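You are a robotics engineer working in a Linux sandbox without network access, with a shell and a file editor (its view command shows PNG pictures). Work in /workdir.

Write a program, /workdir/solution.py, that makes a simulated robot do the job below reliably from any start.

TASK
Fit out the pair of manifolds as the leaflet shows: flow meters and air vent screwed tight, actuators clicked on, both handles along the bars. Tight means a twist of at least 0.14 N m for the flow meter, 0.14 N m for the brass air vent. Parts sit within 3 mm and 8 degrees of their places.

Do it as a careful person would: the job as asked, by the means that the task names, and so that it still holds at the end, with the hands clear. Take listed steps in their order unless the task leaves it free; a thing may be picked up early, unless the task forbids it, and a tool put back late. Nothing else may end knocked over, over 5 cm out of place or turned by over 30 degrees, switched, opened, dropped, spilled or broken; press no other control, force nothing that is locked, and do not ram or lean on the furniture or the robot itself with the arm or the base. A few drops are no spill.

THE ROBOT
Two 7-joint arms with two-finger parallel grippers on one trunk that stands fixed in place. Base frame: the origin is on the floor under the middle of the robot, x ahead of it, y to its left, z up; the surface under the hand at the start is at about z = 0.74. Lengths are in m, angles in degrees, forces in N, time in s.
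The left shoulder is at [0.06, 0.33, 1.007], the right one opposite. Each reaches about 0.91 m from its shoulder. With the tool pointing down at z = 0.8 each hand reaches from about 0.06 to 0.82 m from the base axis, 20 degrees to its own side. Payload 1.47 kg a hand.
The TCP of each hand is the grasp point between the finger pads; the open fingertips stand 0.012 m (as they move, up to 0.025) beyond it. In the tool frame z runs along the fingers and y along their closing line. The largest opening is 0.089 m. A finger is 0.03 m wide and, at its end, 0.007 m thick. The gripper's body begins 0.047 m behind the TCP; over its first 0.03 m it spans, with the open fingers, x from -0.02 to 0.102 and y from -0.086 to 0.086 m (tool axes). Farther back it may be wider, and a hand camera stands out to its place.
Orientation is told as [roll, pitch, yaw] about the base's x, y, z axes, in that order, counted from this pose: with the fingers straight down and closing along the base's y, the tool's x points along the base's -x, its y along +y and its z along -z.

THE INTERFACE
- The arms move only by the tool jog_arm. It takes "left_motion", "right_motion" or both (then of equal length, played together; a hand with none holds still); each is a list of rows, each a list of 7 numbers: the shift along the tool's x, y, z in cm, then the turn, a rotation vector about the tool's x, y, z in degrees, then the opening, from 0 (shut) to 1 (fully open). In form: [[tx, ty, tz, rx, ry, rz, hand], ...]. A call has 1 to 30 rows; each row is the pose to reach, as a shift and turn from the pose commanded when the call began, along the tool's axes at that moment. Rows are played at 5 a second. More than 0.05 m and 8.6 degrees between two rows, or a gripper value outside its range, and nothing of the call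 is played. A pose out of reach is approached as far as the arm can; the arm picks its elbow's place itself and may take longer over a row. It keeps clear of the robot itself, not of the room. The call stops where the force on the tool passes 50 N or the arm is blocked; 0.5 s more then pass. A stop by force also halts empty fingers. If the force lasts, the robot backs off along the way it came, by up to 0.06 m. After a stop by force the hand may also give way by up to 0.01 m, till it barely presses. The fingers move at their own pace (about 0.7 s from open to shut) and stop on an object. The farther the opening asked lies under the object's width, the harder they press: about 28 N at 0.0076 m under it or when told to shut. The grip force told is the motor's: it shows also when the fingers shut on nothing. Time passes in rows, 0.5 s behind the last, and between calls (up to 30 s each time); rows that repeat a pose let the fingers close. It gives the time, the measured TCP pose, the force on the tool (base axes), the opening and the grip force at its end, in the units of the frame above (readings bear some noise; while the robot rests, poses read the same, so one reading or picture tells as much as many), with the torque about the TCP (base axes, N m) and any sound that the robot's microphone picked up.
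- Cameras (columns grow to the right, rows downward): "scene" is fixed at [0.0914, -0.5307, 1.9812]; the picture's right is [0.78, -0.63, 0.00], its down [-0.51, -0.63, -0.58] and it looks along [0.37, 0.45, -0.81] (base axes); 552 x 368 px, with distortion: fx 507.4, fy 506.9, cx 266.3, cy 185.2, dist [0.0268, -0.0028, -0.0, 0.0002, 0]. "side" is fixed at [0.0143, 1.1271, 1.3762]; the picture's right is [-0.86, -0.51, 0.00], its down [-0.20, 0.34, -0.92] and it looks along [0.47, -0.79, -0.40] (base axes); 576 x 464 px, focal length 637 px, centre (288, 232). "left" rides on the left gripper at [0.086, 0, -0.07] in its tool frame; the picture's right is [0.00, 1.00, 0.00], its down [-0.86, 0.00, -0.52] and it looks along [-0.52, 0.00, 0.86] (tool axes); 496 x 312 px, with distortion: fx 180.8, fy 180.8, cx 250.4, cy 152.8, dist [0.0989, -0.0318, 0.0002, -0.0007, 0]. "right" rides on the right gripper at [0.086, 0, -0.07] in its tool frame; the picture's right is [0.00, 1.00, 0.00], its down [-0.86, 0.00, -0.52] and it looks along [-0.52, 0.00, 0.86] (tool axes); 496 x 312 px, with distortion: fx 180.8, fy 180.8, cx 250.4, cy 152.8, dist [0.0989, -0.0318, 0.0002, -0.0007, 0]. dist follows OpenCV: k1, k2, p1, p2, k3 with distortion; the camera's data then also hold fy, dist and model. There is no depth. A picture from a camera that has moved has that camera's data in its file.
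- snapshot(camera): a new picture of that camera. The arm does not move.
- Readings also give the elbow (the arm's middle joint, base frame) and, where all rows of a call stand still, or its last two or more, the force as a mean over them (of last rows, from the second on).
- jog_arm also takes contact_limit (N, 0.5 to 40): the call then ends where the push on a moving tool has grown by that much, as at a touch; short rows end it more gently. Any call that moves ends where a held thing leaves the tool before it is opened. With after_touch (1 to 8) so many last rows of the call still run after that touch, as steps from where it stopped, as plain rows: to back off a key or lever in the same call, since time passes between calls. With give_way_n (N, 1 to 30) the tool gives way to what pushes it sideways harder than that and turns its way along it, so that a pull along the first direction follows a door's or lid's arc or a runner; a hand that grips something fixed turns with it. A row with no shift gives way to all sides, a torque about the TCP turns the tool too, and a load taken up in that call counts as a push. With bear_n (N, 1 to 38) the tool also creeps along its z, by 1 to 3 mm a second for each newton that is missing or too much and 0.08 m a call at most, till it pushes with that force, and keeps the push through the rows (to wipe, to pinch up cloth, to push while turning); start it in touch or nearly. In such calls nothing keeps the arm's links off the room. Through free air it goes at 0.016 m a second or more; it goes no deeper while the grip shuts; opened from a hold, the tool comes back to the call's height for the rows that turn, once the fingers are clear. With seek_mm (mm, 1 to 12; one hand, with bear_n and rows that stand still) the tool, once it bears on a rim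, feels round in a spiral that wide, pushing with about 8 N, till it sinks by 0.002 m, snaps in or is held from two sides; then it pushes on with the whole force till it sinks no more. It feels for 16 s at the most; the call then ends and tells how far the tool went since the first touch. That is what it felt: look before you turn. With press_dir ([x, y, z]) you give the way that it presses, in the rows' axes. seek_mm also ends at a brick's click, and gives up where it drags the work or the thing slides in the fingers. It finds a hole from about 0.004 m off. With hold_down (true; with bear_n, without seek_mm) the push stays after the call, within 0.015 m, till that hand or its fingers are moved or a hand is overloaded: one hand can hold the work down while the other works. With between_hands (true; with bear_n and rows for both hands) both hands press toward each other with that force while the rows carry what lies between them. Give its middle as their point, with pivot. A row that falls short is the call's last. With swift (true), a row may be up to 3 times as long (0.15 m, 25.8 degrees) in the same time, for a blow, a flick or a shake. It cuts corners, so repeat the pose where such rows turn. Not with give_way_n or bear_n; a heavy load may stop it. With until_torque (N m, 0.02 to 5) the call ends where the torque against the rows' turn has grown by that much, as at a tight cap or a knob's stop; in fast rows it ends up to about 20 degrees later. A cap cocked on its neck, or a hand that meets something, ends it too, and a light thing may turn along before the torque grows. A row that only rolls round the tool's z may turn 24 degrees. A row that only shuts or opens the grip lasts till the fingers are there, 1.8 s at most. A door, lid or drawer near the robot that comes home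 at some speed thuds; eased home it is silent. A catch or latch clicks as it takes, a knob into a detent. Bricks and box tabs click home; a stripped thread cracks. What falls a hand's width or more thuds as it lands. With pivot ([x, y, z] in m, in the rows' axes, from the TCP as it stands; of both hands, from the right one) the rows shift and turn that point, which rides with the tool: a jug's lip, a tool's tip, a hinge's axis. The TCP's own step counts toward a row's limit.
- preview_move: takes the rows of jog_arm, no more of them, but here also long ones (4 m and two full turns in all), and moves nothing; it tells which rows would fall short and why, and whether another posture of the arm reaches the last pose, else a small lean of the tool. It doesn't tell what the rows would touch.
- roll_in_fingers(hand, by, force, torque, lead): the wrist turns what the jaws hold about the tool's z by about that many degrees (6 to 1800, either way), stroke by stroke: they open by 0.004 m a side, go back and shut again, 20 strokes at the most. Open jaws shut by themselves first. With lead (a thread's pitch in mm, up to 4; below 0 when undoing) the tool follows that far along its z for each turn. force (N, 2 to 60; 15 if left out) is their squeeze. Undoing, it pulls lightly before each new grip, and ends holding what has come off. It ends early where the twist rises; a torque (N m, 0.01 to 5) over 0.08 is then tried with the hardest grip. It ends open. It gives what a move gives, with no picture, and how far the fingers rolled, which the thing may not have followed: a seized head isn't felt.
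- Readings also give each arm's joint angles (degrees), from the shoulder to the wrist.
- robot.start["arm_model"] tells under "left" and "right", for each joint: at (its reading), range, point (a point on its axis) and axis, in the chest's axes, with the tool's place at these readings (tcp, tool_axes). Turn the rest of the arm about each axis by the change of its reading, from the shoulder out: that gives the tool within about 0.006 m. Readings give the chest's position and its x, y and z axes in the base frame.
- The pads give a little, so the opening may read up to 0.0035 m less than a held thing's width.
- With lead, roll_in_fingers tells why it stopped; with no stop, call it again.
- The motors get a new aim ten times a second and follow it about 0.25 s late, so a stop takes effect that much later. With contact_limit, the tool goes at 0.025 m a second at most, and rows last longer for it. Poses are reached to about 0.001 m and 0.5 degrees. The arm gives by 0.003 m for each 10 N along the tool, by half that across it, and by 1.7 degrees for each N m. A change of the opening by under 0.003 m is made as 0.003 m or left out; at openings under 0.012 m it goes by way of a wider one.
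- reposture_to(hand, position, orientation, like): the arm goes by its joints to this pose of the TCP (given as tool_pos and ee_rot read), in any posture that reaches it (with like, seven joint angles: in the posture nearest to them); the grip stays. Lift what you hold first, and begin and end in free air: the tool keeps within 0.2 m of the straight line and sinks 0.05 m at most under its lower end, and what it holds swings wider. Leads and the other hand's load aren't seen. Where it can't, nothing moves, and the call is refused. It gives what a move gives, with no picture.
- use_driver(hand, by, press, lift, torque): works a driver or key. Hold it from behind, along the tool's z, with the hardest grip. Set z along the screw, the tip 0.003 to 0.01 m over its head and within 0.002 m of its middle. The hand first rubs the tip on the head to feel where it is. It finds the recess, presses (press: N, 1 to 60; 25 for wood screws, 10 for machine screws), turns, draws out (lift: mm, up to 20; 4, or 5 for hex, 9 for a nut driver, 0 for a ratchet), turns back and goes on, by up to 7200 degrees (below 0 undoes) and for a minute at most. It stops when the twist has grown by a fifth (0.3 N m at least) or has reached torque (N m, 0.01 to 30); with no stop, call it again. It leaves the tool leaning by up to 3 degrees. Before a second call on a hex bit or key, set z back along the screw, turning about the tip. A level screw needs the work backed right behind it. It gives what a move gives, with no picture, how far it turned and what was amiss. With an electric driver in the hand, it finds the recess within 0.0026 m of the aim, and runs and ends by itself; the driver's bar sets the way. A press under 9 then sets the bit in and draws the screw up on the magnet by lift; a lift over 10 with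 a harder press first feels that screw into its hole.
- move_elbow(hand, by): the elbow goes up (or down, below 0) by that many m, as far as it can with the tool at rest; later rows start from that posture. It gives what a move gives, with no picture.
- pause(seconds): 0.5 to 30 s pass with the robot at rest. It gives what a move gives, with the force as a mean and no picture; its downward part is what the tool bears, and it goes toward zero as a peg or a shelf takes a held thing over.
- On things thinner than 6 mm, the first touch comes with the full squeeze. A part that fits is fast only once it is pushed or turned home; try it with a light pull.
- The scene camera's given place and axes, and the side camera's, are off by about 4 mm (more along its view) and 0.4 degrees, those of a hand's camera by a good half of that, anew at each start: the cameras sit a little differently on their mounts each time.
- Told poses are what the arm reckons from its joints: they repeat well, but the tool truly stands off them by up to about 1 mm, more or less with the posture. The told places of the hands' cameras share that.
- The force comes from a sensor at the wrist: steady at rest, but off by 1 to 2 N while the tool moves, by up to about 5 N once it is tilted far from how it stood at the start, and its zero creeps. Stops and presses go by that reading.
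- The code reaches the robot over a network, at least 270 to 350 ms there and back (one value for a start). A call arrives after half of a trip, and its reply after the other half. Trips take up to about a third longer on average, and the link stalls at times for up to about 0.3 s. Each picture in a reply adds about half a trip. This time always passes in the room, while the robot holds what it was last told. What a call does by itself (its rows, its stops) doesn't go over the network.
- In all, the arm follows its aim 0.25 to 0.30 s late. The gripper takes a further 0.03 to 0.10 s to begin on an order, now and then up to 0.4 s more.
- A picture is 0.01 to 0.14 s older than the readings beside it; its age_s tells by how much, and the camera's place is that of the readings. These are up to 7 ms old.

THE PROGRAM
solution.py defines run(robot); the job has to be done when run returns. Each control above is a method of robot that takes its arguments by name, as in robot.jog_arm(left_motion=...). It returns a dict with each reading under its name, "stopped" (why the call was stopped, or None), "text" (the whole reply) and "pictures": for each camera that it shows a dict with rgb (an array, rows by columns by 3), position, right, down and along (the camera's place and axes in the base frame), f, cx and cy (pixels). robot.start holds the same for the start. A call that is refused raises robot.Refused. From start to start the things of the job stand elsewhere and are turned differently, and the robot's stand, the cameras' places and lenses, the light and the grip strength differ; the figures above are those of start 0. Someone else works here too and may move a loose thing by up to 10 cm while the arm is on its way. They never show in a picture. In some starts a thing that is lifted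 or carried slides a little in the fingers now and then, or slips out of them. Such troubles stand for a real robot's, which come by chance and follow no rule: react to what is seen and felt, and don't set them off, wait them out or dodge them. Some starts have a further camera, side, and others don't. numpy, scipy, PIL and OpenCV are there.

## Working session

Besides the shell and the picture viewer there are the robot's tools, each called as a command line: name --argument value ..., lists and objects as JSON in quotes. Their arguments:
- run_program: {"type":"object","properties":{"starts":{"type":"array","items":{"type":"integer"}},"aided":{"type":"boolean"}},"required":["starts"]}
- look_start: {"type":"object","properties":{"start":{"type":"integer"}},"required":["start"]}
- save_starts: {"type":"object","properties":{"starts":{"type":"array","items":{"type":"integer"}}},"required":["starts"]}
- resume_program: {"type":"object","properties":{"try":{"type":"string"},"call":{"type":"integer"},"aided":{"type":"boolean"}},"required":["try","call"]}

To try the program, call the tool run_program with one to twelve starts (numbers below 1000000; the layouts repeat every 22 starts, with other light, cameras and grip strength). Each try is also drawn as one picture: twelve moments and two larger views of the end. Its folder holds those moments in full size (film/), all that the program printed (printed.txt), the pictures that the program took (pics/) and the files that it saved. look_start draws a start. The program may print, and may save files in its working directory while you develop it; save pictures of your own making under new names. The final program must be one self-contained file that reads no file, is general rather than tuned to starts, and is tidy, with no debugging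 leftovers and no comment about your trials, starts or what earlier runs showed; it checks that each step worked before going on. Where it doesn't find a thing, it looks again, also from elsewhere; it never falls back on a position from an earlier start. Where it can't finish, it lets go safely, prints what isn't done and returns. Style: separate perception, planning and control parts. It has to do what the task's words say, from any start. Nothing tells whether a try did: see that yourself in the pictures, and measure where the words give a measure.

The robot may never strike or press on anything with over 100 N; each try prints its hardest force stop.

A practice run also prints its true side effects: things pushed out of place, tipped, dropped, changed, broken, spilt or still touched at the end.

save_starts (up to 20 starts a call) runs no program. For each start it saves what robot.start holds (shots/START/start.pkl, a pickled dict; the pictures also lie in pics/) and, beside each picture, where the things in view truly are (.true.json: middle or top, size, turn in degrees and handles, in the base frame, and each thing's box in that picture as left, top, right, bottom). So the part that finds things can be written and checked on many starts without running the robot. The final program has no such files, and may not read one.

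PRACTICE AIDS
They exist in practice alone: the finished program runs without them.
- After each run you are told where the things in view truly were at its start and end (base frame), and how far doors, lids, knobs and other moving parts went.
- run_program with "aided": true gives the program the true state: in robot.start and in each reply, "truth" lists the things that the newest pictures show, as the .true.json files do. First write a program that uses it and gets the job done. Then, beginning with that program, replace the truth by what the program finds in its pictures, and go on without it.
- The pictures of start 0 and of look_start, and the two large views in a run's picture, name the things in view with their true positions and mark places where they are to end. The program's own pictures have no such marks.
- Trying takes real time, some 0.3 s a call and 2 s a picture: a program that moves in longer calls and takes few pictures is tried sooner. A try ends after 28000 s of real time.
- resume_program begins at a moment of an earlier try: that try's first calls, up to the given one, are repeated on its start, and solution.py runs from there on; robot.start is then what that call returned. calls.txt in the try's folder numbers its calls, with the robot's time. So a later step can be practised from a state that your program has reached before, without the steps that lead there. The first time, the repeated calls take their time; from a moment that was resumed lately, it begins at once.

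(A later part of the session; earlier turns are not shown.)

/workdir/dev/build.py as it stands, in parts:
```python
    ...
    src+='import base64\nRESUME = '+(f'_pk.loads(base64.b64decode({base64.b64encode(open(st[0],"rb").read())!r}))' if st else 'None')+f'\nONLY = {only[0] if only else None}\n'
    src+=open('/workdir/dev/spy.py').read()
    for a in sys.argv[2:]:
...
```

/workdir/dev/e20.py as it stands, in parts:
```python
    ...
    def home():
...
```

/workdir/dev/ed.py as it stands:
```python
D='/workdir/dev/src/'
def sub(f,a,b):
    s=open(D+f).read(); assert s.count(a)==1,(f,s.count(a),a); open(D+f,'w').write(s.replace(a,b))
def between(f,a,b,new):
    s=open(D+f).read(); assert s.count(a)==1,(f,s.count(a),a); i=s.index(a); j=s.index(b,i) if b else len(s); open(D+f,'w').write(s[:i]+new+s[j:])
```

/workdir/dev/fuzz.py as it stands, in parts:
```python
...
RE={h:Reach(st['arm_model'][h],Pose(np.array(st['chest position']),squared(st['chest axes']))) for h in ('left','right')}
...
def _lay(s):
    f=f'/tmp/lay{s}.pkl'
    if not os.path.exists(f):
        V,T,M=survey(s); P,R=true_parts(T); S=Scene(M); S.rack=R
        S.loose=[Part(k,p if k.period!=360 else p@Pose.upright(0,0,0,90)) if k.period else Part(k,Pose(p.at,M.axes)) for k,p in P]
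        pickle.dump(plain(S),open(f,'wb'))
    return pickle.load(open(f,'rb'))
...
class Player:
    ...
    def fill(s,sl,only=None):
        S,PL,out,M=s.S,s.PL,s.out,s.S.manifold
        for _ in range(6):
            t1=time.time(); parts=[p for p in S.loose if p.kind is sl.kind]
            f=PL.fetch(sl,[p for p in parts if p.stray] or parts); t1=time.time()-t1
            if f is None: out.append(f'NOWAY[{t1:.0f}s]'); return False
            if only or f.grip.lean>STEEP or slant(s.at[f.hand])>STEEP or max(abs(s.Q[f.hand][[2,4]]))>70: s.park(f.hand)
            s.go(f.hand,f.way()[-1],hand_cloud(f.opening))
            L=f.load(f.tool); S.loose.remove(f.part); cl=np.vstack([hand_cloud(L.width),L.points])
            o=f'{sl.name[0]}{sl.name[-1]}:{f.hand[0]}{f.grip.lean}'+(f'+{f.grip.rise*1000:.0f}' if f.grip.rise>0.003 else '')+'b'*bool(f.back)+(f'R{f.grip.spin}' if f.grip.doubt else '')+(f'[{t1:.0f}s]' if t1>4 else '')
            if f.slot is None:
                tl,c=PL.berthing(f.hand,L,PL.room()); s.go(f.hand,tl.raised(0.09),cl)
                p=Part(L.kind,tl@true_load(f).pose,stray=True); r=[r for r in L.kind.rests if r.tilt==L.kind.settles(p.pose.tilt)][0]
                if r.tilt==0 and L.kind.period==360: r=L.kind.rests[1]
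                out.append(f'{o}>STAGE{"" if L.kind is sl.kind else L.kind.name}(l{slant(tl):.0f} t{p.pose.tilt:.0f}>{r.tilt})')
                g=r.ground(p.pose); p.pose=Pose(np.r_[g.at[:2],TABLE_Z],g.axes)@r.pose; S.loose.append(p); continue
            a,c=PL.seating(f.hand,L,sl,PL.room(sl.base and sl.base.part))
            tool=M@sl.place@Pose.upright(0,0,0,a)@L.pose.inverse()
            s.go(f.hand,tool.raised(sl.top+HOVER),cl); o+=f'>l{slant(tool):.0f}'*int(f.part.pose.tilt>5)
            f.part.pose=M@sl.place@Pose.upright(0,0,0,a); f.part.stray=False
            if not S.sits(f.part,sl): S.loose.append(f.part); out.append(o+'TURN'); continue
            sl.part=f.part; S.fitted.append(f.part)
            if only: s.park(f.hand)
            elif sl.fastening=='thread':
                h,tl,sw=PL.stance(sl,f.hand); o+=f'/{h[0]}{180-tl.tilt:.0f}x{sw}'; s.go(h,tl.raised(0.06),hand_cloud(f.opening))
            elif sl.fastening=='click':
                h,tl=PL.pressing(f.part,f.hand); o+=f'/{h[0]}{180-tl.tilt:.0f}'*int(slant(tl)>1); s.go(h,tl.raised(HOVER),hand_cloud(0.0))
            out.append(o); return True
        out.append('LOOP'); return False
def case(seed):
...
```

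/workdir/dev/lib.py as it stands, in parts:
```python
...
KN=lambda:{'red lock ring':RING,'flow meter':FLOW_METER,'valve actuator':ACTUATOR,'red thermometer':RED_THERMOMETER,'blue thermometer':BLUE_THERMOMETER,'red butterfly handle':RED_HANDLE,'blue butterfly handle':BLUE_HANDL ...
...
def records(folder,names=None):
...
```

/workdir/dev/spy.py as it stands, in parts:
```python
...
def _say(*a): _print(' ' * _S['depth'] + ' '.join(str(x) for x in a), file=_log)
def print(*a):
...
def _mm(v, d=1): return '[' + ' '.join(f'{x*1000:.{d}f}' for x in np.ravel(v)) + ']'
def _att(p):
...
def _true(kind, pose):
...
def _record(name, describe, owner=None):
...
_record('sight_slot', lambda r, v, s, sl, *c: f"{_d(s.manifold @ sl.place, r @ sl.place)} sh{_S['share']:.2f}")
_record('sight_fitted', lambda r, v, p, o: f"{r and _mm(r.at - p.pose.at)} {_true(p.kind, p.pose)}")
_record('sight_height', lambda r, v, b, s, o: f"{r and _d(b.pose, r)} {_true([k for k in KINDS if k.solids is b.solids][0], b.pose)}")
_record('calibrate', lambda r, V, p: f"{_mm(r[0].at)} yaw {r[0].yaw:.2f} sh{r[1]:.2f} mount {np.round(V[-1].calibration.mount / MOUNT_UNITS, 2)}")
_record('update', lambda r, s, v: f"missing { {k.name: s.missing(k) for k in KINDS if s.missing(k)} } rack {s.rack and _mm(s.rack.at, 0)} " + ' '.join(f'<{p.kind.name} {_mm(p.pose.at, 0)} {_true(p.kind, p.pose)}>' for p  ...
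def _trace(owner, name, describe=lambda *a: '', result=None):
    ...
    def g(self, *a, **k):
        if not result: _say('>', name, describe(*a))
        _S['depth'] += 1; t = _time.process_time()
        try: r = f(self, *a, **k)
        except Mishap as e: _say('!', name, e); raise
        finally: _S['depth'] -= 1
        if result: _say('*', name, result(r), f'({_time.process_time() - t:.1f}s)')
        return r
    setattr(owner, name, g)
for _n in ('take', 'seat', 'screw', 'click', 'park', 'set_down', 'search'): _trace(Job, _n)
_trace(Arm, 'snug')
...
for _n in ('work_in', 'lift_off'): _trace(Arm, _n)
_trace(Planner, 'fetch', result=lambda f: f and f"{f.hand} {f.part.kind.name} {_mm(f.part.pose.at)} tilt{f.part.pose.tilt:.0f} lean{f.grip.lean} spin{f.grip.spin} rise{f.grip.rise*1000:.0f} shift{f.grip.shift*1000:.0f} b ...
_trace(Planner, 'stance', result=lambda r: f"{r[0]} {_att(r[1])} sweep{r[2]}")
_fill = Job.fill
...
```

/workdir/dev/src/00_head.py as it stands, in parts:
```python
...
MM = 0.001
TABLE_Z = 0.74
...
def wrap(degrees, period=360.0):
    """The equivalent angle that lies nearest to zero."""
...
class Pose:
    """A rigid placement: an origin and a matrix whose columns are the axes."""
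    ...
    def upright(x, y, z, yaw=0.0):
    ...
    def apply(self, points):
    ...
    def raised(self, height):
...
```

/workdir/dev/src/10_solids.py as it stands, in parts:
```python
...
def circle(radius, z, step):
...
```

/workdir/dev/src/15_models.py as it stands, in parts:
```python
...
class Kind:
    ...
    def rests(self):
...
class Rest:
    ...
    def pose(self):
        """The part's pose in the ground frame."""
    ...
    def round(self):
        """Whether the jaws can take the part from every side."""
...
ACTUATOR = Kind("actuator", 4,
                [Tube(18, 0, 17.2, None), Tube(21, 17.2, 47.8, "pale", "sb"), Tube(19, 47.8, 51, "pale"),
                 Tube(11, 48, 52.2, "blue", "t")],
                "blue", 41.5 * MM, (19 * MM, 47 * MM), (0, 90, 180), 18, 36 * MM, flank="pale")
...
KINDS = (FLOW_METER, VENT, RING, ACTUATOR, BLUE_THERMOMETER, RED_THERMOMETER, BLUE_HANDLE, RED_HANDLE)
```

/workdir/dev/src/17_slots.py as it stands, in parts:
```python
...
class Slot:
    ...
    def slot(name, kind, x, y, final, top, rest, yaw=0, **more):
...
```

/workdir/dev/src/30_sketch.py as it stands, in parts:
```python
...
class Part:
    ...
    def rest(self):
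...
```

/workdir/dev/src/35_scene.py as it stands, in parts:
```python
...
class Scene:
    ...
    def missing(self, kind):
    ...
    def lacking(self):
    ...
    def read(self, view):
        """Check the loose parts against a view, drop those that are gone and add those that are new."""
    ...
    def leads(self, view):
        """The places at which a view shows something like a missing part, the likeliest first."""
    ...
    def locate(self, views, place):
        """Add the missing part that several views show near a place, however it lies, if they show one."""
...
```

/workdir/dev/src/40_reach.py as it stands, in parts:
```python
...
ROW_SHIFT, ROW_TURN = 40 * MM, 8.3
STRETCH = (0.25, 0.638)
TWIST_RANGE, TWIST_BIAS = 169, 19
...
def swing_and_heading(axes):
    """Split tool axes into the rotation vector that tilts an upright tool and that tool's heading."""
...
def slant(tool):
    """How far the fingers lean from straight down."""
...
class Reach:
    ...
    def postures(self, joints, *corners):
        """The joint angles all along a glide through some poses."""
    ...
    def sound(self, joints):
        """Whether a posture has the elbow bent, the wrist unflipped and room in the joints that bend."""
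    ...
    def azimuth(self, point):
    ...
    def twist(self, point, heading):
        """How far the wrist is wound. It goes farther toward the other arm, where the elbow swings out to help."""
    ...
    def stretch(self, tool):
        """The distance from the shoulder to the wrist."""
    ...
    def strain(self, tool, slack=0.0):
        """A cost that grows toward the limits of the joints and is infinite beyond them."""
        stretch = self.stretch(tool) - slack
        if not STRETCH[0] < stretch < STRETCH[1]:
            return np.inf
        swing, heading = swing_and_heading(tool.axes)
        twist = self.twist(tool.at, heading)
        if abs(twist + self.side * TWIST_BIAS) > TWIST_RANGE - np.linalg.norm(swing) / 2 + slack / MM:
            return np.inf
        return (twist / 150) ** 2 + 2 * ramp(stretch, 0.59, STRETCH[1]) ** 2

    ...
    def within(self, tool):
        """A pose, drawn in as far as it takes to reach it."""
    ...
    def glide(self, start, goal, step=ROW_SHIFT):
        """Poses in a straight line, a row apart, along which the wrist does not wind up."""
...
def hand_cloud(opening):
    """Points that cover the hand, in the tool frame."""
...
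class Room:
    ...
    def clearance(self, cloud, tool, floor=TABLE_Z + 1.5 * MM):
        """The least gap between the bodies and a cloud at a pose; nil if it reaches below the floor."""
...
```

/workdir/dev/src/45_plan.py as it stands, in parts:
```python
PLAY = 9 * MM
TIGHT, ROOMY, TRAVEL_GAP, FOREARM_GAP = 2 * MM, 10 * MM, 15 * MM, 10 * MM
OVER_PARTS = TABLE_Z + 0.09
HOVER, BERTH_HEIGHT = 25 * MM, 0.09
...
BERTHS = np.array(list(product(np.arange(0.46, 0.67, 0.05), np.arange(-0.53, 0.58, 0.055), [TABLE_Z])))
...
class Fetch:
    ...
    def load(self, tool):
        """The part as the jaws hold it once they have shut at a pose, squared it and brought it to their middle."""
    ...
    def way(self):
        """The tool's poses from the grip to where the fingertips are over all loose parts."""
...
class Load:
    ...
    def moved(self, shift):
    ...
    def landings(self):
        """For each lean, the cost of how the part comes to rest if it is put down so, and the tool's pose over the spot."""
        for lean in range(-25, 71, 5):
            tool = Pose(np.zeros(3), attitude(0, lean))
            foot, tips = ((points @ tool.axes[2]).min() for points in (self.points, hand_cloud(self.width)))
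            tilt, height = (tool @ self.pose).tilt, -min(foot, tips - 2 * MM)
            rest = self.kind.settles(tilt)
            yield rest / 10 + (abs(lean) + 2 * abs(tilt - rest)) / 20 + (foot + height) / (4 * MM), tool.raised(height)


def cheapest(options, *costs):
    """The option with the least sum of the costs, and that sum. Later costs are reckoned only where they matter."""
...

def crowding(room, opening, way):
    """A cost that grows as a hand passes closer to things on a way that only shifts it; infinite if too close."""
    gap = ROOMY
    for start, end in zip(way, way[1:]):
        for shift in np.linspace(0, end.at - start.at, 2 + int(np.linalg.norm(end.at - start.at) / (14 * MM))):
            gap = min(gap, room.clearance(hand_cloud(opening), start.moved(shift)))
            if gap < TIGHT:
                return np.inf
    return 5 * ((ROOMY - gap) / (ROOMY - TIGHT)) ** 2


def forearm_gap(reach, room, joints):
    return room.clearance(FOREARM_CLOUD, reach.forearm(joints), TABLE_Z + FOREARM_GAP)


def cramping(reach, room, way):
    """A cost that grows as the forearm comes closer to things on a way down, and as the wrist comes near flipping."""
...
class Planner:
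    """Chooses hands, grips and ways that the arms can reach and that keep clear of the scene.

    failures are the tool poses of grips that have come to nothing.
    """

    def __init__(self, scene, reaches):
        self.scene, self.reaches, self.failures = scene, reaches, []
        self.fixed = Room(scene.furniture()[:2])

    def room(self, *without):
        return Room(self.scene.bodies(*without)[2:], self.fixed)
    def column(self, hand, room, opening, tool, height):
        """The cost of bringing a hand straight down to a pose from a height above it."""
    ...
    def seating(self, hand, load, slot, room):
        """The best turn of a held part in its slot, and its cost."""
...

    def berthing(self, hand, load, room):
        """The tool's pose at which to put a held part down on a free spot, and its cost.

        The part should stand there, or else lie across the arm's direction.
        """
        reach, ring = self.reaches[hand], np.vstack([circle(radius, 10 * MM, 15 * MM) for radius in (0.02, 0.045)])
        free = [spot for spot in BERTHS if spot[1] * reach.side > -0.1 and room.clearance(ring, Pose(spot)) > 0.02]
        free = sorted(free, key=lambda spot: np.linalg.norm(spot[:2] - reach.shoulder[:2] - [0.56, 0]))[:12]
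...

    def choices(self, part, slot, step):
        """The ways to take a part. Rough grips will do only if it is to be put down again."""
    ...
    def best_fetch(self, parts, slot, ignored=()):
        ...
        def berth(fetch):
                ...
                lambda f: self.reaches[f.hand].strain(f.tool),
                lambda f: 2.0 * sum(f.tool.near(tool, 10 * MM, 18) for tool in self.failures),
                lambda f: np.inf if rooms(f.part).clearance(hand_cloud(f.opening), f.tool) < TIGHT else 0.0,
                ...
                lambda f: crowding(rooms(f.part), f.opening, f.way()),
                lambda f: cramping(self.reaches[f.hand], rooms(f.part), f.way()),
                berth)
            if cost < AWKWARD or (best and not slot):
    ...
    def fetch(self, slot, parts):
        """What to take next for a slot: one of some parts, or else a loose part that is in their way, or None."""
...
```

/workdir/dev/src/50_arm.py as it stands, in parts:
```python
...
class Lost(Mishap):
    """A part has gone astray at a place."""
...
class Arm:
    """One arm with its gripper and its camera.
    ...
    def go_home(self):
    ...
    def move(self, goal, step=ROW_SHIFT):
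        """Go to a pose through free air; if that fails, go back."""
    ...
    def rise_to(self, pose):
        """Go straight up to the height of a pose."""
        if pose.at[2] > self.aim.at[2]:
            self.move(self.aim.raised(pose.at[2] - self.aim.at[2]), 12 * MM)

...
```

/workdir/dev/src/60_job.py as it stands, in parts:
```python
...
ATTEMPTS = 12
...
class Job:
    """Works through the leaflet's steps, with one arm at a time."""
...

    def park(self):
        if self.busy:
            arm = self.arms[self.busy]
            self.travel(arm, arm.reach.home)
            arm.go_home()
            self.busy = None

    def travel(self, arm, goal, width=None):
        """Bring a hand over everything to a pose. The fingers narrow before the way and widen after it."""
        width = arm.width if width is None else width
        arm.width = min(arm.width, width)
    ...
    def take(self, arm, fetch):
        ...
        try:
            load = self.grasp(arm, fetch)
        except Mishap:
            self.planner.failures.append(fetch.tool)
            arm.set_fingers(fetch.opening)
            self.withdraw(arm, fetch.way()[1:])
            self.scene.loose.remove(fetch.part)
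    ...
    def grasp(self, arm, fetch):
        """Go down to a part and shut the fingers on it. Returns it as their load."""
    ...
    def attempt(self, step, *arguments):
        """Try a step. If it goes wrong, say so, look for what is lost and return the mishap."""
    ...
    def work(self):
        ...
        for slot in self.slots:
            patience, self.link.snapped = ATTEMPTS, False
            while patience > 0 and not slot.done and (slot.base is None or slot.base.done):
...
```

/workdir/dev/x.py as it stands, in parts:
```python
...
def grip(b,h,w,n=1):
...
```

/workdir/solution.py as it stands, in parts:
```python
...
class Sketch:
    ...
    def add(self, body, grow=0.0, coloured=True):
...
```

```bash
cd /workdir; sed -i 's/V,T,M=survey(s); P,R/V,T,M=survey(22+s); P,R/' dev/fuzz.py; export OMP_NUM_THREADS=1; (timeout 560 python dev/fuzz.py normal "range(22)" > /tmp/fn.txt 2>&1 &) ; sleep 5; timeout 550 python dev/fuzz.py "range(40)"; cut -c1-250 /tmp/fn.txt | head -5
```

```text
0 ok   red thermometer t90 at[ 709 -276] z22 y293 M[  47 -282] rr:r-25>l65TURN rr:r10
1 FAIL lock ring t90 at[731  59] z12 y112 M[81 19] NOWAY[1s]
2 ok   red thermometer t39 at[ 669 -393] z0 y216 M[  25 -411] rr:r0R60>STAGE(l0 t39>39) rr:r0>l39
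3 ok   blue thermometer t39 at[ 670 -249] z22 y34 M[   4 -282] br:r0>l39TURN br:r0[5s]
4 ok   actuator t180 at[716 261] z0 y219 M[ 61 236] a1:l40[14s]>STAGE(l25 t115>90) a1:l30>l60
5 FAIL actuator t180 at[475 124] z0 y314 M[-130   50] a2:l40[22s]>STAGE(l25 t115>90) a2:l0>STAGE(l0 t90>90) a2:l0>STAGE(l0 t90>90) a2:l0>STAGE(l0 t90>90) a2:l0>STAGE(l0 t90>90) a2:l0>STAGE(l0 t90>90) LOOP
6 ok   lock ring t90 at[596 250] z0 y243 M[-52 239] l2:l20R90>STAGE(l0 t90>90) l2:l30>l60
7 ok   red handle t123 at[702 270] z0 y287 M[ 46 255] re:l0>STAGE(l20 t103>90) re:l40>STAGE(l25 t25>0) re:l0
8 ok   actuator t0 at[539  98] z0 y313 M[-116   74] a1:l0
9 ok   lock ring t90 at[749 293] z0 y258 M[ 97 283] l2:l10>STAGE(l70 t30>0) l2:l10
10 ok   blue thermometer t180 at[ 669 -248] z0 y185 M[  13 -272] br:r40[12s]>STAGE(l25 t115>90) br:r25>l65TURN br:r0[5s]
11 ok   flow meter t93 at[ 688 -194] z12 y53 M[   9 -252] ROUTE! f3:r-10+7R180>STAGE(l10 t93>93) f3:r-25>STAGE(l70 t2>0) f3:r20
12 ok   actuator t0 at[482 115] z0 y323 M[-125  140] a3:l0
13 ok   blue handle t180 at[628 379] z12 y28 M[ 22 204] be:l-10R90>STAGE(l70 t100>90) ROUTE! UNSOUND ROUTE! be:l-20>l70
14 ok   flow meter t93 at[ 532 -281] z22 y231 M[ -98 -375] f3:r40>l53
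15 ok   blue handle t123 at[718 452] z0 y165 M[ 72 424] be:l20>STAGE(l10 t93>90) UNSOUND be:l-25>l65
16 ok   actuator t90 at[480 255] z0 y67 M[-189  198] UNSOUND a4:l-20>l70
17 FAIL actuator t180 at[748 115] z12 y331 M[93 90] NOWAY[3s]
18 ok   blue handle t90 at[615 160] z12 y349 M[ -2 187] be:l20>STAGE(l20 t90>90) be:l-25>l65
19 ok   actuator t90 at[516  73] z0 y133 M[-115   22] a3:r40>l50
20 ok   blue handle t90 at[687 359] z0 y147 M[ 43 328] be:l40>STAGE(l25 t25>0) be:l0
21 ok   lock ring t90 at[631 183] z12 y227 M[-14 169] l4:l0R135>STAGE(l0 t90>90) l4:l-20>l70
22 ok   blue thermometer t90 at[ 595 -271] z22 y165 M[ -39 -302] br:r-20>l70TURN br:r0[5s]
23 ok   flow meter t93 at[ 666 -164] z12 y235 M[  33 -157] f1:r-10R300>STAGE(l10 t93>93) f1:r-25>STAGE(l70 t2>0) f1:r30
24 ok   lock ring t0 at[665 170] z12 y203 M[ 11 145] l3:l-10+7
25 FAIL lock ring t0 at[855 162] z0 y1 M[200 137] NOWAY[3s]
26 ok   red thermometer t90 at[ 699 -233] z0 y293 M[  35 -239] rr:r50bR165>STAGE(l5 t35>39) rr:r5>l34
27 ok   flow meter t93 at[ 624 -206] z22 y335 M[ -18 -264] f1:r0+7R90>STAGE(l0 t93>93) f1:r60>l33
28 ok   actuator t180 at[653 107] z12 y294 M[-3 82] a2:l-10R240>STAGE(l70 t100>90) a2:l-25>l65
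29 ok   blue handle t0 at[721 274] z0 y47 M[ 68 248] be:l0
30 ok   flow meter t93 at[ 544 -213] z0 y282 M[-121 -197] f2:r0R90>STAGE(l0 t93>93) f2:r50>l43
31 ok   actuator t180 at[620 260] z0 y254 M[-36 235] a4:l-10R135[5s]>STAGE(l70 t100>90) a4:l-20>l70
32 FAIL red thermometer t39 at[ 727 -195] z12 y247 M[  76 -207] NOWAY[1s]
33 ok   red thermometer t90 at[ 605 -276] z22 y41 M[ -66 -315] rr:r0>STAGE(l50 t40>39) rr:r0>l39
34 FAIL flow meter t93 at[768 -15] z0 y174 M[201   6] NOWAY[1s]
35 ok   flow meter t93 at[619   6] z12 y35 M[ -18 -193] f2:r-10R135>STAGE(l10 t93>93) f2:r0>STAGE(l0 t93>93) UNSOUND f2:r-25>STAGE(l70 t2>0) ROUTE! f2:r40
36 ok   lock ring t0 at[793 369] z0 y237 M[138 243] l3:l40+7
37 ok   flow meter t93 at[ 530 -282] z22 y88 M[-127 -347] f3:l40>l53
38 ok   air vent t90 at[ 893 -288] z22 y336 M[ 200 -296] at:r40R60>STAGE(l0 t130>90) at:r35>l55
39 ok   red handle t123 at[691 331] z0 y339 M[ 29 310] re:l-10>STAGE(l15 t98>90) re:l0>STAGE(l65 t25>0) re:l0
0 23s f1:l20/l10x105 f2:r20/l20x105 f3:r20/r30x105 f4:r10/r20x105 at:r0/r10x105 l4:l20 l3:l20 l2:l40+7 l1:l-7.5+7 a4:l0 a3:l0 a2:l0 a1:l0 br:r0 rr:r0 be:l0 re:l0
1 22s f1:r30/l10x105 f2:r20/l20x105 f3:r20/r30x105 f4:r10/r20x105 at:r20/r10x105 l4:l20 l3:l20+7 l2:l40+7b l1:l55b a4:l0 a3:l0 a2:l0 a1:l-7.5 br:r0 rr:r10 be:l0 re:l0
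2 22s f1:r30/l10x105 f2:r20/l20x105 f3:r20/r30x105 f4:r10/r20x105 at:r0/r10x105 l4:l20 l3:l20 l2:l30b l1:l55b a4:l0 a3:l0 a2:l0 a1:l0 br:r0 rr:r0 be:l10 re:l0
3 22s f1:l20/l10x105 f2:r20/l20x105 f3:r20/r30x105 f4:r10/r20x105 at:r0/r10x105 l4:l20 l3:l20 l2:l20 l1:l50b a4:l0 a3:l0 a2:l0 a1:l0 br:r0 rr:r0 be:l0 re:l0
4 22s f1:l20/l10x105 f2:r20/l20x105 f3:r20/r30x105 f4:r10/r20x105 at:r0/r10x105 l4:l20 l3:l20 l2:l20+7 l1:l40b a4:l0 a3:l0 a2:l0 a1:l0 br:r0 rr:r0 be:l10 re:l0
```

```bash
cd /workdir; cat > /tmp/f1.py <<'E'
import sys; sys.argv=['x']
exec(open('/workdir/dev/fuzz.py').read())
S,sl,text=case(5); P=Player(S); PL=P.PL
p=S.loose[-1]; p.pose=Pose.upright(0.61,0.295,TABLE_Z,90)@ACTUATOR.rests[1].pose
room=PL.room(p); full=PL.room()
for f in PL.choices(p,None,15):
    if f.hand=='left' and not f.grip.doubt and f.grip.rise<0.003 and not f.grip.shift and not f.back and f.grip.lean in(-25,-20,30,40,50,60):
        r=RE[f.hand]; L=f.load(f.tool); tl,c=PL.berthing(f.hand,L,full)
        print(f.grip.spin,f.grip.lean,'cost %.1f strain %.1f crowd %.1f cramp %.1f land %.1f berth %.1f'%(f.grip.cost,r.strain(f.tool),crowding(room,f.opening,f.way()),cramping(r,room,f.way()),min(c for c,_ in L.landings()),c),'lean %.0f'%slant(tl),tl.at.round(2),'seat',PL.seating(f.hand,L,sl,full))
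E
OMP_NUM_THREADS=1 python /tmp/f1.py; tail -n +6 /tmp/fn.txt | grep -c . ; grep -E "ROUTE|UNSOUND|NOWAY|STAGE|LOOP|TURN" /tmp/fn.txt | cut -c1-300
```

```text
0 30 cost 1.8 strain 0.4 crowd inf cramp 0.0 land 10.5 berth 11.9 lean 30 [0.51 0.35 0.78] seat (None, inf)
180 30 cost 1.8 strain 0.3 crowd 3.4 cramp 0.0 land 10.5 berth 11.9 lean 30 [0.51 0.35 0.78] seat (None, inf)
0 40 cost 2.3 strain 0.4 crowd inf cramp 0.0 land 11.0 berth 12.4 lean 40 [0.51 0.35 0.78] seat (None, inf)
180 40 cost 2.3 strain 0.3 crowd 2.0 cramp 0.0 land 11.0 berth 12.4 lean 40 [0.51 0.35 0.78] seat (255, np.float64(3.8311795075416395))
0 50 cost 3.6 strain 0.4 crowd inf cramp 0.0 land 11.5 berth 12.9 lean 50 [0.51 0.35 0.78] seat (None, inf)
180 50 cost 3.6 strain 0.3 crowd inf cramp 0.0 land 2.7 berth 3.0 lean 25 [0.51 0.35 0.79] seat (255, np.float64(2.427907856546546))
0 60 cost 5.1 strain 0.4 crowd inf cramp 0.0 land 12.0 berth 13.4 lean 60 [0.51 0.35 0.77] seat (None, inf)
180 60 cost 5.1 strain 0.3 crowd inf cramp 0.0 land 1.7 berth 1.8 lean 25 [0.51 0.35 0.79] seat (225, np.float64(1.788352666638382))
0 -25 cost 2.1 strain 0.4 crowd 3.9 cramp 0.0 land 3.3 berth 4.1 lean 65 [0.51 0.35 0.78] seat (285, np.float64(3.3684050710428193))
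180 -25 cost 2.1 strain 0.3 crowd inf cramp 0.0 land 10.2 berth 11.6 lean 25 [0.51 0.35 0.78] seat (None, inf)
0 -20 cost 1.8 strain 0.4 crowd 2.8 cramp 0.0 land 3.5 berth 4.3 lean 70 [0.51 0.35 0.78] seat (285, np.float64(3.6182279889931177))
180 -20 cost 1.8 strain 0.3 crowd inf cramp 0.0 land 10.0 berth 11.4 lean 20 [0.51 0.35 0.78] seat (None, inf)
4
```

```bash
cd /workdir; cat /tmp/fn.txt | tail -4 | cut -c1-250; python - <<'E'
exec(open('/workdir/dev/ed.py').read())
sub('45_plan.py','yield rest / 10 + (abs(lean)','yield rest / 5 + (abs(lean)')
between('45_plan.py','    def berthing(','    def choices(','''    def berths(self, reach, room):
        """The free spots of the table that suit an arm best, each with a cost."""
        rings, found = [circle(radius * MM, 15 * MM, 15 * MM) for radius in (20, 45, 80, 120, 160)], []
        for spot in BERTHS[BERTHS[:, 1] * reach.side > -0.1]:
            taken = [room.clearance(ring, Pose(spot)) < 20 * MM for ring in rings]
            tried = sum(np.linalg.norm((tool.at - spot)[:2]) < 50 * MM for tool in self.tried)
            if not any(taken[:2]):
                found.append((sum(taken) + tried + 8 * np.linalg.norm((spot - reach.shoulder)[:2] - [0.54, 0]), spot))
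        return sorted(found, key=lambda berth: berth[0])[:12]

    def berthing(self, hand, load, room):
        """The tool's pose at which to put a held part down on a free spot, and its cost.

        The part should stand there, or else lie across the arm's direction.
        """
        reach, options = self.reaches[hand], []
        berths = self.berths(reach, room)
        for (cost, tool), aside in product(load.landings(), range(-90, 91, 30)):
            cost += abs(aside) / 90 + 3 * (Pose.upright(0, 0, 0, aside) @ tool @ load.pose).axes[0, 2] ** 2
            options += [(cost + more - berths[0][0], Pose.upright(*spot, reach.azimuth(spot) + aside) @ tool)
                        for more, spot in berths]
        best, cost = cheapest(options, lambda option: option[0],
                              lambda option: self.column(hand, room, load.width + PLAY, option[1], BERTH_HEIGHT))
        return best and best[1], cost

''')
sub('45_plan.py','    failures are the tool poses of grips that have come to nothing.','    tried are the tool poses of grips that have not brought their part into its slot.')
sub('45_plan.py','self.scene, self.reaches, self.failures =','self.scene, self.reaches, self.tried =')
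sub('45_plan.py','for tool in self.failures)','for tool in self.tried)')
sub('60_job.py','''        try:
            load = self.grasp(arm, fetch)
        except Mishap:
            self.planner.failures.append(fetch.tool)
''','''        self.planner.tried.append(fetch.tool)
        try:
            load = self.grasp(arm, fetch)
        except Mishap:
''')
sub('60_job.py','patience, self.link.snapped = ATTEMPTS, False','patience, self.link.snapped, self.planner.tried = ATTEMPTS, False, []')
sub('45_plan.py','    tried are the tool poses of grips that have not brought their part into its slot.','    tried are the tool poses of the grips that have been tried for the slot in hand.')
E
sed -i 's/L=f.load(f.tool); S.loose.remove(f.part);/L=f.load(f.tool); PL.tried.append(f.tool); S.loose.remove(f.part);/; s/S,PL,out,M=s.S,s.PL,s.out,s.S.manifold/S,PL,out,M=s.S,s.PL,s.out,s.S.manifold; PL.tried=[]/' dev/fuzz.py
export OMP_NUM_THREADS=1; (timeout 570 python dev/fuzz.py "range(40,100)" > /tmp/f2.txt 2>&1 &) ; timeout 570 python dev/fuzz.py "[5,11,13,15,16,35]+list(range(100,150))" > /tmp/f1.txt; cat /tmp/f1.txt /tmp/f2.txt | wc -l;  cat /tmp/f1.txt /tmp/f2.txt | grep -E "FAIL|ROUTE|UNSOUND" | cut -c1-200
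```

```text
6 23s f1:r30/l10x105 f2:r20/l20x105 f3:r20/r30x105 f4:r10/r20x105 at:r0/r10x105 l4:l20 l3:l20 l2:l10 l1:l40 a4:l0 a3:l0 a2:l0 a1:l-7.5 br:r0 rr:r0[4s] be:l0 re:l0
7 21s f1:r30/l10x105 f2:r20/l20x105 f3:r20/r30x105 f4:r10/r20x105 at:r20/r10x105 l4:l20 l3:l20 l2:l30+7 l1:l40b a4:l0 a3:l0 a2:l0 a1:l10b br:r0 rr:r10 be:l30 re:l0
8 24s f1:r30/l10x105 f2:r20/l20x105 f3:r20/r30x105 f4:r10/r20x105 at:r0/r10x105 l4:l20 l3:l20 l2:l10 l1:l30b a4:l0 a3:l0 a2:l0 a1:l-7.5 br:r0 rr:r0[4s] be:l0 re:l0
9 24s f1:r30/l10x105 f2:r20/l20x105 f3:r20/r30x105 f4:r10/r20x105 at:r0/r10x105 l4:l20 l3:l20 l2:l30 l1:l50b a4:l0 a3:l0 a2:l0 a1:l-10 br:r0 rr:r0 be:l30 re:l0
102
11 ok   flow meter t93 at[ 688 -194] z12 y53 M[   9 -252] ROUTE! f3:r-10+7R180>STAGE(l10 t93>93) f3:r60>l33
13 ok   blue handle t180 at[628 379] z12 y28 M[ 22 204] be:l-10R90>STAGE(l70 t100>90) ROUTE! UNSOUND ROUTE! be:l-20>l70
15 ok   blue handle t123 at[718 452] z0 y165 M[ 72 424] be:l20>STAGE(l10 t93>90) UNSOUND be:l-25>l65
16 ok   actuator t90 at[480 255] z0 y67 M[-189  198] UNSOUND a4:l-20>l70
100 FAIL blue thermometer t180 at[ 635 -228] z12 y351 M[  29 -203] NOWAY[7s]
101 FAIL lock ring t90 at[740 169] z0 y350 M[120  -3] NOWAY[2s]
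119 FAIL lock ring t90 at[711 121] z12 y272 M[ 55 110] NOWAY[2s]
123 FAIL flow meter t93 at[641 142] z12 y297 M[18  2] NOWAY[3s]
125 FAIL lock ring t90 at[712  56] z12 y116 M[63 17] NOWAY[2s]
126 FAIL lock ring t0 at[671  72] z12 y44 M[17 47] NOWAY[20s]
131 FAIL lock ring t90 at[747 125] z12 y29 M[78 93] NOWAY[2s]
133 FAIL lock ring t90 at[741 133] z12 y215 M[ 98 116] NOWAY[2s]
135 FAIL lock ring t90 at[824 166] z0 y80 M[166 126] NOWAY[1s]
139 FAIL lock ring t0 at[708 124] z12 y342 M[54 99] NOWAY[14s]
141 FAIL lock ring t90 at[704 -31] z12 y194 M[ 63 -52] NOWAY[1s]
142 FAIL flow meter t93 at[631  75] z12 y126 M[-1 19] NOWAY[2s]
145 FAIL lock ring t90 at[646 359] z12 y317 M[ 28 194] NOWAY[1s]
148 FAIL flow meter t93 at[ 820 -109] z0 y139 M[ 195 -160] NOWAY[0s]
42 FAIL flow meter t93 at[706  32] z12 y46 M[ 23 -22] NOWAY[1s]
49 FAIL flow meter t93 at[620 -99] z12 y236 M[  37 -141] NOWAY[2s]
57 FAIL flow meter t93 at[658 115] z12 y352 M[ 13 -55] NOWAY[2s]
58 FAIL lock ring t0 at[616 167] z12 y304 M[-38  42] NOWAY[15s]
59 FAIL blue thermometer t90 at[ 714 -160] z12 y67 M[  51 -204] NOWAY[2s]
60 FAIL flow meter t93 at[791 -50] z0 y142 M[ 167 -101] NOWAY[1s]
61 FAIL lock ring t0 at[694  59] z12 y156 M[39 34] NOWAY[15s]
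62 FAIL lock ring t90 at[667  39] z12 y250 M[67 78] NOWAY[3s]
69 FAIL flow meter t93 at[721  20] z12 y3 M[26 -7] NOWAY[2s]
78 ok   actuator t90 at[634 149] z12 y209 M[ 59 192] ROUTE! a1:l40R60>STAGE(l0 t90>90) a1:l30>l60
```

```bash
cd /workdir; cat > /tmp/f2.py <<'E'
import sys; A=sys.argv[1]; sys.argv=['x']
exec(open('/workdir/dev/fuzz.py').read())
def att(p):
    s,h=swing_and_heading(p.axes); return f'{(p.at*1000).round().astype(int)} h{h:.0f} l{np.linalg.norm(s):.0f}'
_go=Player.go
def go(s,h,goal,cloud):
    n=len(s.out); start,Q=s.at[h],s.Q[h]; _go(s,h,goal,cloud)
    if len(s.out)>n:
        reach,room=RE[h],s.PL.room(); print('  ',s.out[n:],h,att(start),'->',att(goal),'Q',Q.round(),'twist %.0f %.0f'%tuple(reach.twist(p.at,swing_and_heading(p.axes)[1]) for p in (start,goal)),'stretch %.3f %.3f'%(reach.stretch(start),reach.stretch(goal)))
        for level in (0.88,0.94,1.0,1.06):
            out,over=(reach.within(e.raised(level-e.at[2])) if e.at[2]<level-MM else e for e in (start,goal))
            def info(a,b,floor):
                G=reach.glide(a,b,15*MM); return 'st%d gap%.1f'%(sum(reach.strain(p,4*MM)==np.inf for p in G),1000*min(room.clearance(cloud,p,floor) for p in G))
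            P=reach.postures(Q,out,over,goal); bad=[q for q in P if not reach.sound(q)]
            print('     ',level,info(start,out,TABLE_Z),'|',info(out,over,OVER_PARTS),'|',info(goal,over,TABLE_Z),'fore %.0f'%(1000*min(forearm_gap(reach,room,q) for q in P)),len(bad),bad and bad[len(bad)//2].round())
Player.go=go
for seed in eval(A):
    S,sl,text=case(seed); P=Player(S); ok=P.fill(sl,True); print(seed,'ok  ' if ok else 'FAIL',text,*P.out,flush=True)
E
OMP_NUM_THREADS=1 python /tmp/f2.py "[11,78,13,15,16]"
```

```text
   ['ROUTE!'] right [ 669 -220  860] h-127 l10 -> [ 460 -530  864] h-117 l10 Q [  7.  30.   2.  97.   9.  47. 129.] twist -137 -90 stretch 0.520 0.387
      0.88 st0 gap-5.1 | st0 gap2.8 | st0 gap24.0 fore 24 0 []
      0.94 st0 gap-3.3 | st0 gap24.0 | st0 gap24.0 fore 24 0 []
      1.0 st0 gap-2.8 | st0 gap24.0 | st0 gap24.0 fore 24 0 []
      1.06 st0 gap-2.5 | st0 gap24.0 | st0 gap24.0 fore 24 0 []
11 ok   flow meter t93 at[ 688 -194] z12 y53 M[   9 -252] ROUTE! f3:r-10+7R180>STAGE(l10 t93>93) f3:r60>l33
   ['ROUTE!'] left [643 160 858] h-91 l40 -> [460 570 875] h1 l0 Q [   3.   33.    1.   96.   48.   59. -115.] twist -75 -30 stretch 0.512 0.407
      0.88 st0 gap-4.0 | st0 gap6.6 | st0 gap24.0 fore 24 0 []
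      0.94 st0 gap-3.7 | st0 gap24.0 | st0 gap24.0 fore 24 0 []
      1.0 st0 gap-3.6 | st0 gap24.0 | st0 gap24.0 fore 24 0 []
      1.06 st0 gap-3.5 | st0 gap24.0 | st0 gap24.0 fore 24 0 []
78 ok   actuator t90 at[634 149] z12 y209 M[ 59 192] ROUTE! a1:l40R60>STAGE(l0 t90>90) a1:l30>l60
   ['ROUTE!', 'UNSOUND'] left [468 497 858] h-65 l20 -> [536 336 870] h-0 l70 Q [ -2.   7. -12. 129. -24.  51. -63.] twist -87 -1 stretch 0.387 0.251
      0.88 st0 gap24.0 | st9 gap8.3 | st1 gap8.3 fore 24 0 []
      0.94 st0 gap24.0 | st8 gap24.0 | st5 gap8.6 fore 24 0 []
      1.0 st0 gap24.0 | st6 gap24.0 | st9 gap8.8 fore 24 0 []
      1.06 st0 gap24.0 | st4 gap24.0 | st13 gap8.8 fore 24 0 []
   ['ROUTE!'] left [536 336 870] h-0 l70 -> [ 420  420 1030] h0 l0 Q [ 40.  40. -43. 158.  -6. -80.  27.] twist -1 -14 stretch 0.251 0.400
      0.88 st1 gap9.8 | st7 gap21.5 | st0 gap24.0 fore 24 0 []
      0.94 st5 gap13.7 | st5 gap24.0 | st0 gap24.0 fore 24 0 []
      1.0 st9 gap14.1 | st4 gap24.0 | st0 gap24.0 fore 24 0 []
      1.06 st13 gap14.3 | st2 gap24.0 | st0 gap24.0 fore 24 0 []
13 ok   blue handle t180 at[628 379] z12 y28 M[ 22 204] be:l-10R90>STAGE(l70 t100>90) ROUTE! UNSOUND ROUTE! be:l-20>l70
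   ['UNSOUND'] left [585 185 870] h-0 l65 -> [ 420  420 1030] h0 l0 Q [ 23.  30.   6. 143.  32. -60.  -7.] twist 15 -14 stretch 0.303 0.400
      0.88 st0 gap8.7 | st0 gap18.1 | st0 gap24.0 fore 0 12 [ 797.  196.  104. 1551.  434.   33. -386.]
      0.94 st0 gap12.6 | st0 gap24.0 | st0 gap24.0 fore 0 13 [ -24. -423. -335. -161.  394.  392.  343.]
      1.0 st0 gap13.0 | st0 gap24.0 | st0 gap24.0 fore 24 13 [  45.    1.  -52.  105.  183.  -58. -188.]
      1.06 st0 gap13.2 | st0 gap24.0 | st0 gap24.0 fore 24 15 [  33.    1.  -39.   99.  183.  -64. -187.]
15 ok   blue handle t123 at[718 452] z0 y165 M[ 72 424] be:l20>STAGE(l10 t93>90) UNSOUND be:l-25>l65
   ['UNSOUND'] left [589 -61 896] h-15 l70 -> [ 420  420 1030] h0 l0 Q [ 73.  44. -26. 118.  42. -43.  -1.] twist 22 -14 stretch 0.411 0.400
      0.88 st0 gap1.5 | st0 gap2.0 | st0 gap24.0 fore 0 17 [   55. -1175.  1303.   353.  2489.   576.   205.]
      0.94 st0 gap14.4 | st0 gap24.0 | st0 gap24.0 fore 24 18 [  49.    1.  -49.  108.  186.  -56. -186.]
      1.0 st0 gap14.6 | st0 gap24.0 | st0 gap24.0 fore 24 20 [  57.   -1.  -52.  107.  183.  -54. -181.]
      1.06 st0 gap14.7 | st0 gap24.0 | st0 gap24.0 fore 24 23 [  69.   -4.  -58.  102.  179.  -57. -175.]
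16 ok   actuator t90 at[480 255] z0 y67 M[-189  198] UNSOUND a4:l-20>l70
```

```bash
cd /workdir; python - <<'E'
exec(open('/workdir/dev/ed.py').read())
sub('40_reach.py','STRETCH = (0.25, 0.638)','STRETCH = (0.285, 0.638)')
sub('40_reach.py','''        stretch = self.stretch(tool) - slack
        if not STRETCH[0] < stretch < STRETCH[1]:''','''        stretch = self.stretch(tool)
        if not STRETCH[0] - 10 * slack < stretch < STRETCH[1] + slack:''')
between('45_plan.py','def crowding(','def forearm_gap','''def along(way):
    """Poses close together on a way that only shifts the tool."""
    for start, end in zip(way, way[1:]):
        for shift in np.linspace(0, end.at - start.at, 2 + int(np.linalg.norm(end.at - start.at) / (14 * MM))):
            yield start.moved(shift)


def crowding(room, opening, way):
    """A cost that grows as a hand passes closer to things on a way; infinite if too close."""
    gap = ROOMY
    for tool in along(way):
        gap = min(gap, room.clearance(hand_cloud(opening), tool))
        if gap < TIGHT:
            return np.inf
    return 5 * ((ROOMY - gap) / (ROOMY - TIGHT)) ** 2


def snagging(room, load, way):
    """Infinite if a load would run into something on its way out of where it rests, and nil if not."""
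    gaps = [room.clearance(load.points, tool, 0.0) for tool in along(way)]
    return np.inf if min(gaps) < min(gaps[0], 0) - 1.5 * MM else 0.0


''')
sub('45_plan.py','''                lambda f: cramping(self.reaches[f.hand], rooms(f.part), f.way()),
''','''                lambda f: snagging(rooms(f.part), f.load(f.tool), f.way()),
                lambda f: cramping(self.reaches[f.hand], rooms(f.part), f.way()),
''')
between('60_job.py','    def park(','    def travel(','''    def park(self):
        """Bring the busy arm home; straight up and then by its joints if it cannot glide there."""
        if self.busy:
            arm = self.arms[self.busy]
            if self.attempt(self.travel, arm, arm.reach.home):
                arm.rise_to(arm.reach.home)
            arm.go_home()
            self.busy = None

''')
sub('50_arm.py','''            self.move(self.aim.raised(pose.at[2] - self.aim.at[2]), 12 * MM)''','''            self.move(self.reach.within(self.aim.raised(pose.at[2] - self.aim.at[2])), 12 * MM)''')
E
grep -n "def within" -A3 dev/src/40_reach.py
```

```text
117:    def within(self, tool):
118-        """A pose, drawn in as far as it takes to reach it."""
119-        return self.inward(tool, 1.2 * max(0.0, self.stretch(tool) - STRETCH[1] + 10 * MM))
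120-
```

```bash
cd /workdir; python - <<'E'
exec(open('/workdir/dev/ed.py').read())
sub('50_arm.py','''            self.move(self.reach.within(self.aim.raised(pose.at[2] - self.aim.at[2])), 12 * MM)''','''            self.move(self.aim.raised(pose.at[2] - self.aim.at[2]), 12 * MM)''')
sub('60_job.py','''                arm.rise_to(arm.reach.home)
''','''                arm.move(arm.reach.within(arm.aim.raised(arm.reach.home.at[2] - arm.aim.at[2])))
''')
s=open('/workdir/dev/spy.py').read()
s=s.replace('''_record('update', lambda r, s, v: f"missing { {k.name: s.missing(k) for k in KINDS if s.missing(k)} } rack {s.rack and _mm(s.rack.at, 0)} " + ' '.join(f'<{p.kind.name} {_mm(p.pose.at, 0)} {_true(p.kind, p.pose)}>' for p in s.loose if p.rest.tilt and p.seen == s.looks), Scene)''',
'''_strays = lambda s, looks: ' '.join(f'<{p.kind.name} {_mm(p.centre, 0)}{" unsettled" * (not p.settled)} {_true(p.kind, p.pose)}>' for p in s.loose if p.stray and p.seen in looks)
_record('update', lambda r, s, v: f"missing { {k.name: s.missing(k) for k in KINDS if s.missing(k)} } " + _strays(s, [s.looks]), Scene)
_record('leads', lambda r, s, v: ' '.join(_mm(p, 0) for p in r), Scene)
_record('locate', lambda r, s, V, p: f"{_mm(p, 0)} missing {len(s.lacking())} " + _strays(s, [0, s.looks]), Scene)''')
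s=s.replace('''+ ' STAGE' * (f.slot is None))''','''+ ' ROUGH' * bool(f.grip.doubt) + ' STAGE' * (f.slot is None))''')
s=s.replace('''_trace(Planner, 'stance',''','''_trace(Planner, 'berthing', result=lambda r: r[0] and f"{_mm(r[0].at, 0)} {_att(r[0])}") if 0 else None
_trace(Planner, 'stance',''')
s=s.replace("('take', 'seat', 'screw', 'click', 'park', 'set_down', 'search')","('take', 'seat', 'screw', 'click', 'park', 'set_down', 'search')")
s=s.replace('''        if not result: _say('>', name, describe(*a))''','''        if not result: _say('>', name, describe(*a))
        if name == 'fetch' and not a[1]: return None''')
s=s.replace('''lambda r, v, p, o: f"{r and _mm(r.at - p.pose.at)} {_true(p.kind, p.pose)}")''','''lambda r, v, p, o: f"{r and _mm(r.at - p.pose.at)} dial {r and wrap(r.yaw - p.pose.yaw):.3} {_true(p.kind, p.pose)}" if r else f"None {_true(p.kind, p.pose)}")''')
open('/workdir/dev/spy.py','w').write(s)
open('/workdir/dev/e_drop.py','w').write('''
# practice experiment: open the fingers somewhere on the way to a slot
_insert = Job.insert; _dropped = set(); _play = Arm.play; _D = {'left': None}
def _drop_insert(self, arm, slot):
    rng = np.random.default_rng(int(abs(arm.aim.at[0]) * 1e7) % 1000003)
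    if slot.name not in _dropped and rng.uniform() < 0.5:
        goal = (self.scene.manifold @ slot.place).at
        _D['left'] = rng.uniform(0.0, 1.0) ** 1.5 * np.linalg.norm((goal - arm.aim.at)[:2])
    _dropped.add(slot.name)
    try: return _insert(self, arm, slot)
    finally: _D['left'] = None
def _drop_play(self, poses, widths=None, **options):
    if _D['left'] is not None and self.load:
        gone = np.cumsum(np.linalg.norm(np.diff([p.at[:2] for p in [self.aim, *poses]], axis=0), axis=1))
        if gone[-1] > _D['left']:
            k = int((gone > _D['left']).argmax()); load, self.load, _D['left'] = self.load, None, None
            poses = poses[:k + 3]; _play(self, poses, [0] * k + [load.width + PLAY] * (len(poses) - k)); _play(self, [self.aim] * 2)
            _say('DROP', load.kind.name, _mm(poses[k].apply(load.pose.at), 0))
            raise Lost(load.kind, self.tool.apply(load.pose.at), 'was dropped for practice')
        _D['left'] -= gone[-1]
    return _play(self, poses, widths, **options)
Job.insert, Arm.play = _drop_insert, _drop_play
''')
E
cat > /tmp/l1.py <<'E'
exec(open('/workdir/dev/lib.py').read())
K=KN(); run=sorted(glob.glob('runs/025_*'))[0].split('/')[-1]
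R=[(n,a,T) for name,n,a,r,T in records(run,['update']) if a[0].upset][:14]
for k,(n,(S,v),T) in enumerate(R):
    S.loose=[p for p in S.loose if p.pose.tilt<3]
    t=time.time(); L=S.leads(v); print(n,[k.name for k in S.lacking()],[(p*1000).round() for p in L],'%.1f'%(time.time()-t),[(t['name'],t['centre'],t['tilt']) for t in T if t['tilt']>5 and t['name'] in K])
    if L and k<4:
        t=time.time(); c=len(S.loose); S.locate([v,v],L[0]); print('    ',[(p.kind.name,(p.centre*1000).round(),p.pose.tilt,p.settled) for p in S.loose[c:]],'%.1f'%(time.time()-t))
E
OMP_NUM_THREADS=1 python /tmp/l1.py; OMP_NUM_THREADS=1 python /tmp/f2.py "[11,78,13]"; OMP_NUM_THREADS=1 python dev/fuzz.py normal "[1,7]"
```

```text
44 ['flow meter'] [array([ 831., -128.,  781.]), array([ 544., -243.,  782.])] 0.3 []
     [] 1.8
46 [] [] 0.1 []
55 ['flow meter'] [array([ 541., -242.,  774.]), array([ 776., -163.,  751.])] 0.4 []
     [('flow meter', array([ 544., -245.,  789.]), 0.01739509403210952, np.True_)] 2.3
57 [] [] 0.1 []
128 [] [] 0.1 []
138 ['flow meter'] [array([ 625., -184.,  758.]), array([ 654., -218.,  775.])] 0.3 [('flow meter', [0.627, -0.187, 0.768], 93)]
140 ['flow meter'] [array([ 625., -179.,  759.]), array([ 629., -205.,  790.])] 0.3 [('flow meter', [0.627, -0.187, 0.768], 93)]
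208 ['flow meter'] [array([ 612., -178.,  756.]), array([641., -70., 804.]), array([ 629., -133.,  785.]), array([ 694., -226.,  751.])] 0.4 [('flow meter', [0.627, -0.187, 0.768], 93)]
218 ['flow meter', 'air vent'] [array([ 718., -297.,  775.]), array([ 630., -187.,  769.]), array([ 695., -296.,  758.]), array([ 622., -221.,  786.]), array([633., -28., 755.]), array([ 688., -229.,  774.]), array([ 685., -228.,  766.]), array([ 584., -128.,  776.])] 0.7 [('flow meter', [0.627, -0.187, 0.768], 93)]
220 ['flow meter'] [array([ 628., -187.,  767.]), array([ 709., -237.,  774.]), array([ 642., -154.,  802.]), array([ 805., -109.,  789.])] 0.5 [('flow meter', [0.627, -0.187, 0.768], 93)]
229 ['flow meter', 'air vent'] [array([ 712., -294.,  772.]), array([ 624., -184.,  764.]), array([ 689., -288.,  768.]), array([ 606., -212.,  765.]), array([ 569., -118.,  769.]), array([ 544., -103.,  753.]), array([ 708., -228.,  754.]), array([ 633., -134.,  794.]), array([ 686., -183.,  783.]), array([ 803., -116.,  771.])] 0.7 [('flow meter', [0.627, -0.187, 0.768], 93)]
232 ['flow meter', 'air vent'] [array([803., -17., 754.]), array([ 728., -293.,  771.]), array([ 627., -191.,  777.])] 0.6 [('flow meter', [0.627, -0.187, 0.768], 93)]
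234 ['flow meter'] [array([ 615., -178.,  758.]), array([ 667., -231.,  751.]), array([ 804., -101.,  772.]), array([ 803., -176.,  789.]), array([ 701., -258.,  798.])] 0.3 [('flow meter', [0.627, -0.187, 0.768], 93)]
240 ['flow meter', 'air vent'] [array([ 725., -292.,  792.]), array([ 730., -294.,  796.]), array([ 620., -181.,  764.]), array([ 702., -276.,  780.]), array([ 623., -181.,  753.]), array([ 667., -231.,  751.]), array([ 804., -104.,  772.]), array([ 706., -241.,  768.])] 0.4 [('flow meter', [0.627, -0.187, 0.768], 93)]
11 FAIL flow meter t93 at[ 688 -194] z12 y53 M[   9 -252] NOWAY[1s]
78 FAIL actuator t90 at[634 149] z12 y209 M[ 59 192] NOWAY[2s]
13 FAIL blue handle t180 at[628 379] z12 y28 M[ 22 204] NOWAY[2s]
1 22s f1:r30/l10x105 f2:r20/l20x105 f3:r20/r30x105 f4:r10/r20x105 at:r20/r10x105 l4:l20 l3:l20+7 l2:l40+7b l1:l55b a4:l0 a3:l0 a2:l0 a1:l-7.5 br:r0 rr:r10 be:l0 re:l0
7 21s f1:r30/l10x105 f2:r20/l20x105 f3:r20/r30x105 f4:r10/r20x105 at:r20/r10x105 l4:l20 l3:l20 l2:l30+7 l1:l40b a4:l0 a3:l0 a2:l0 a1:l10b br:r0 rr:r10 be:l30 re:l0
```

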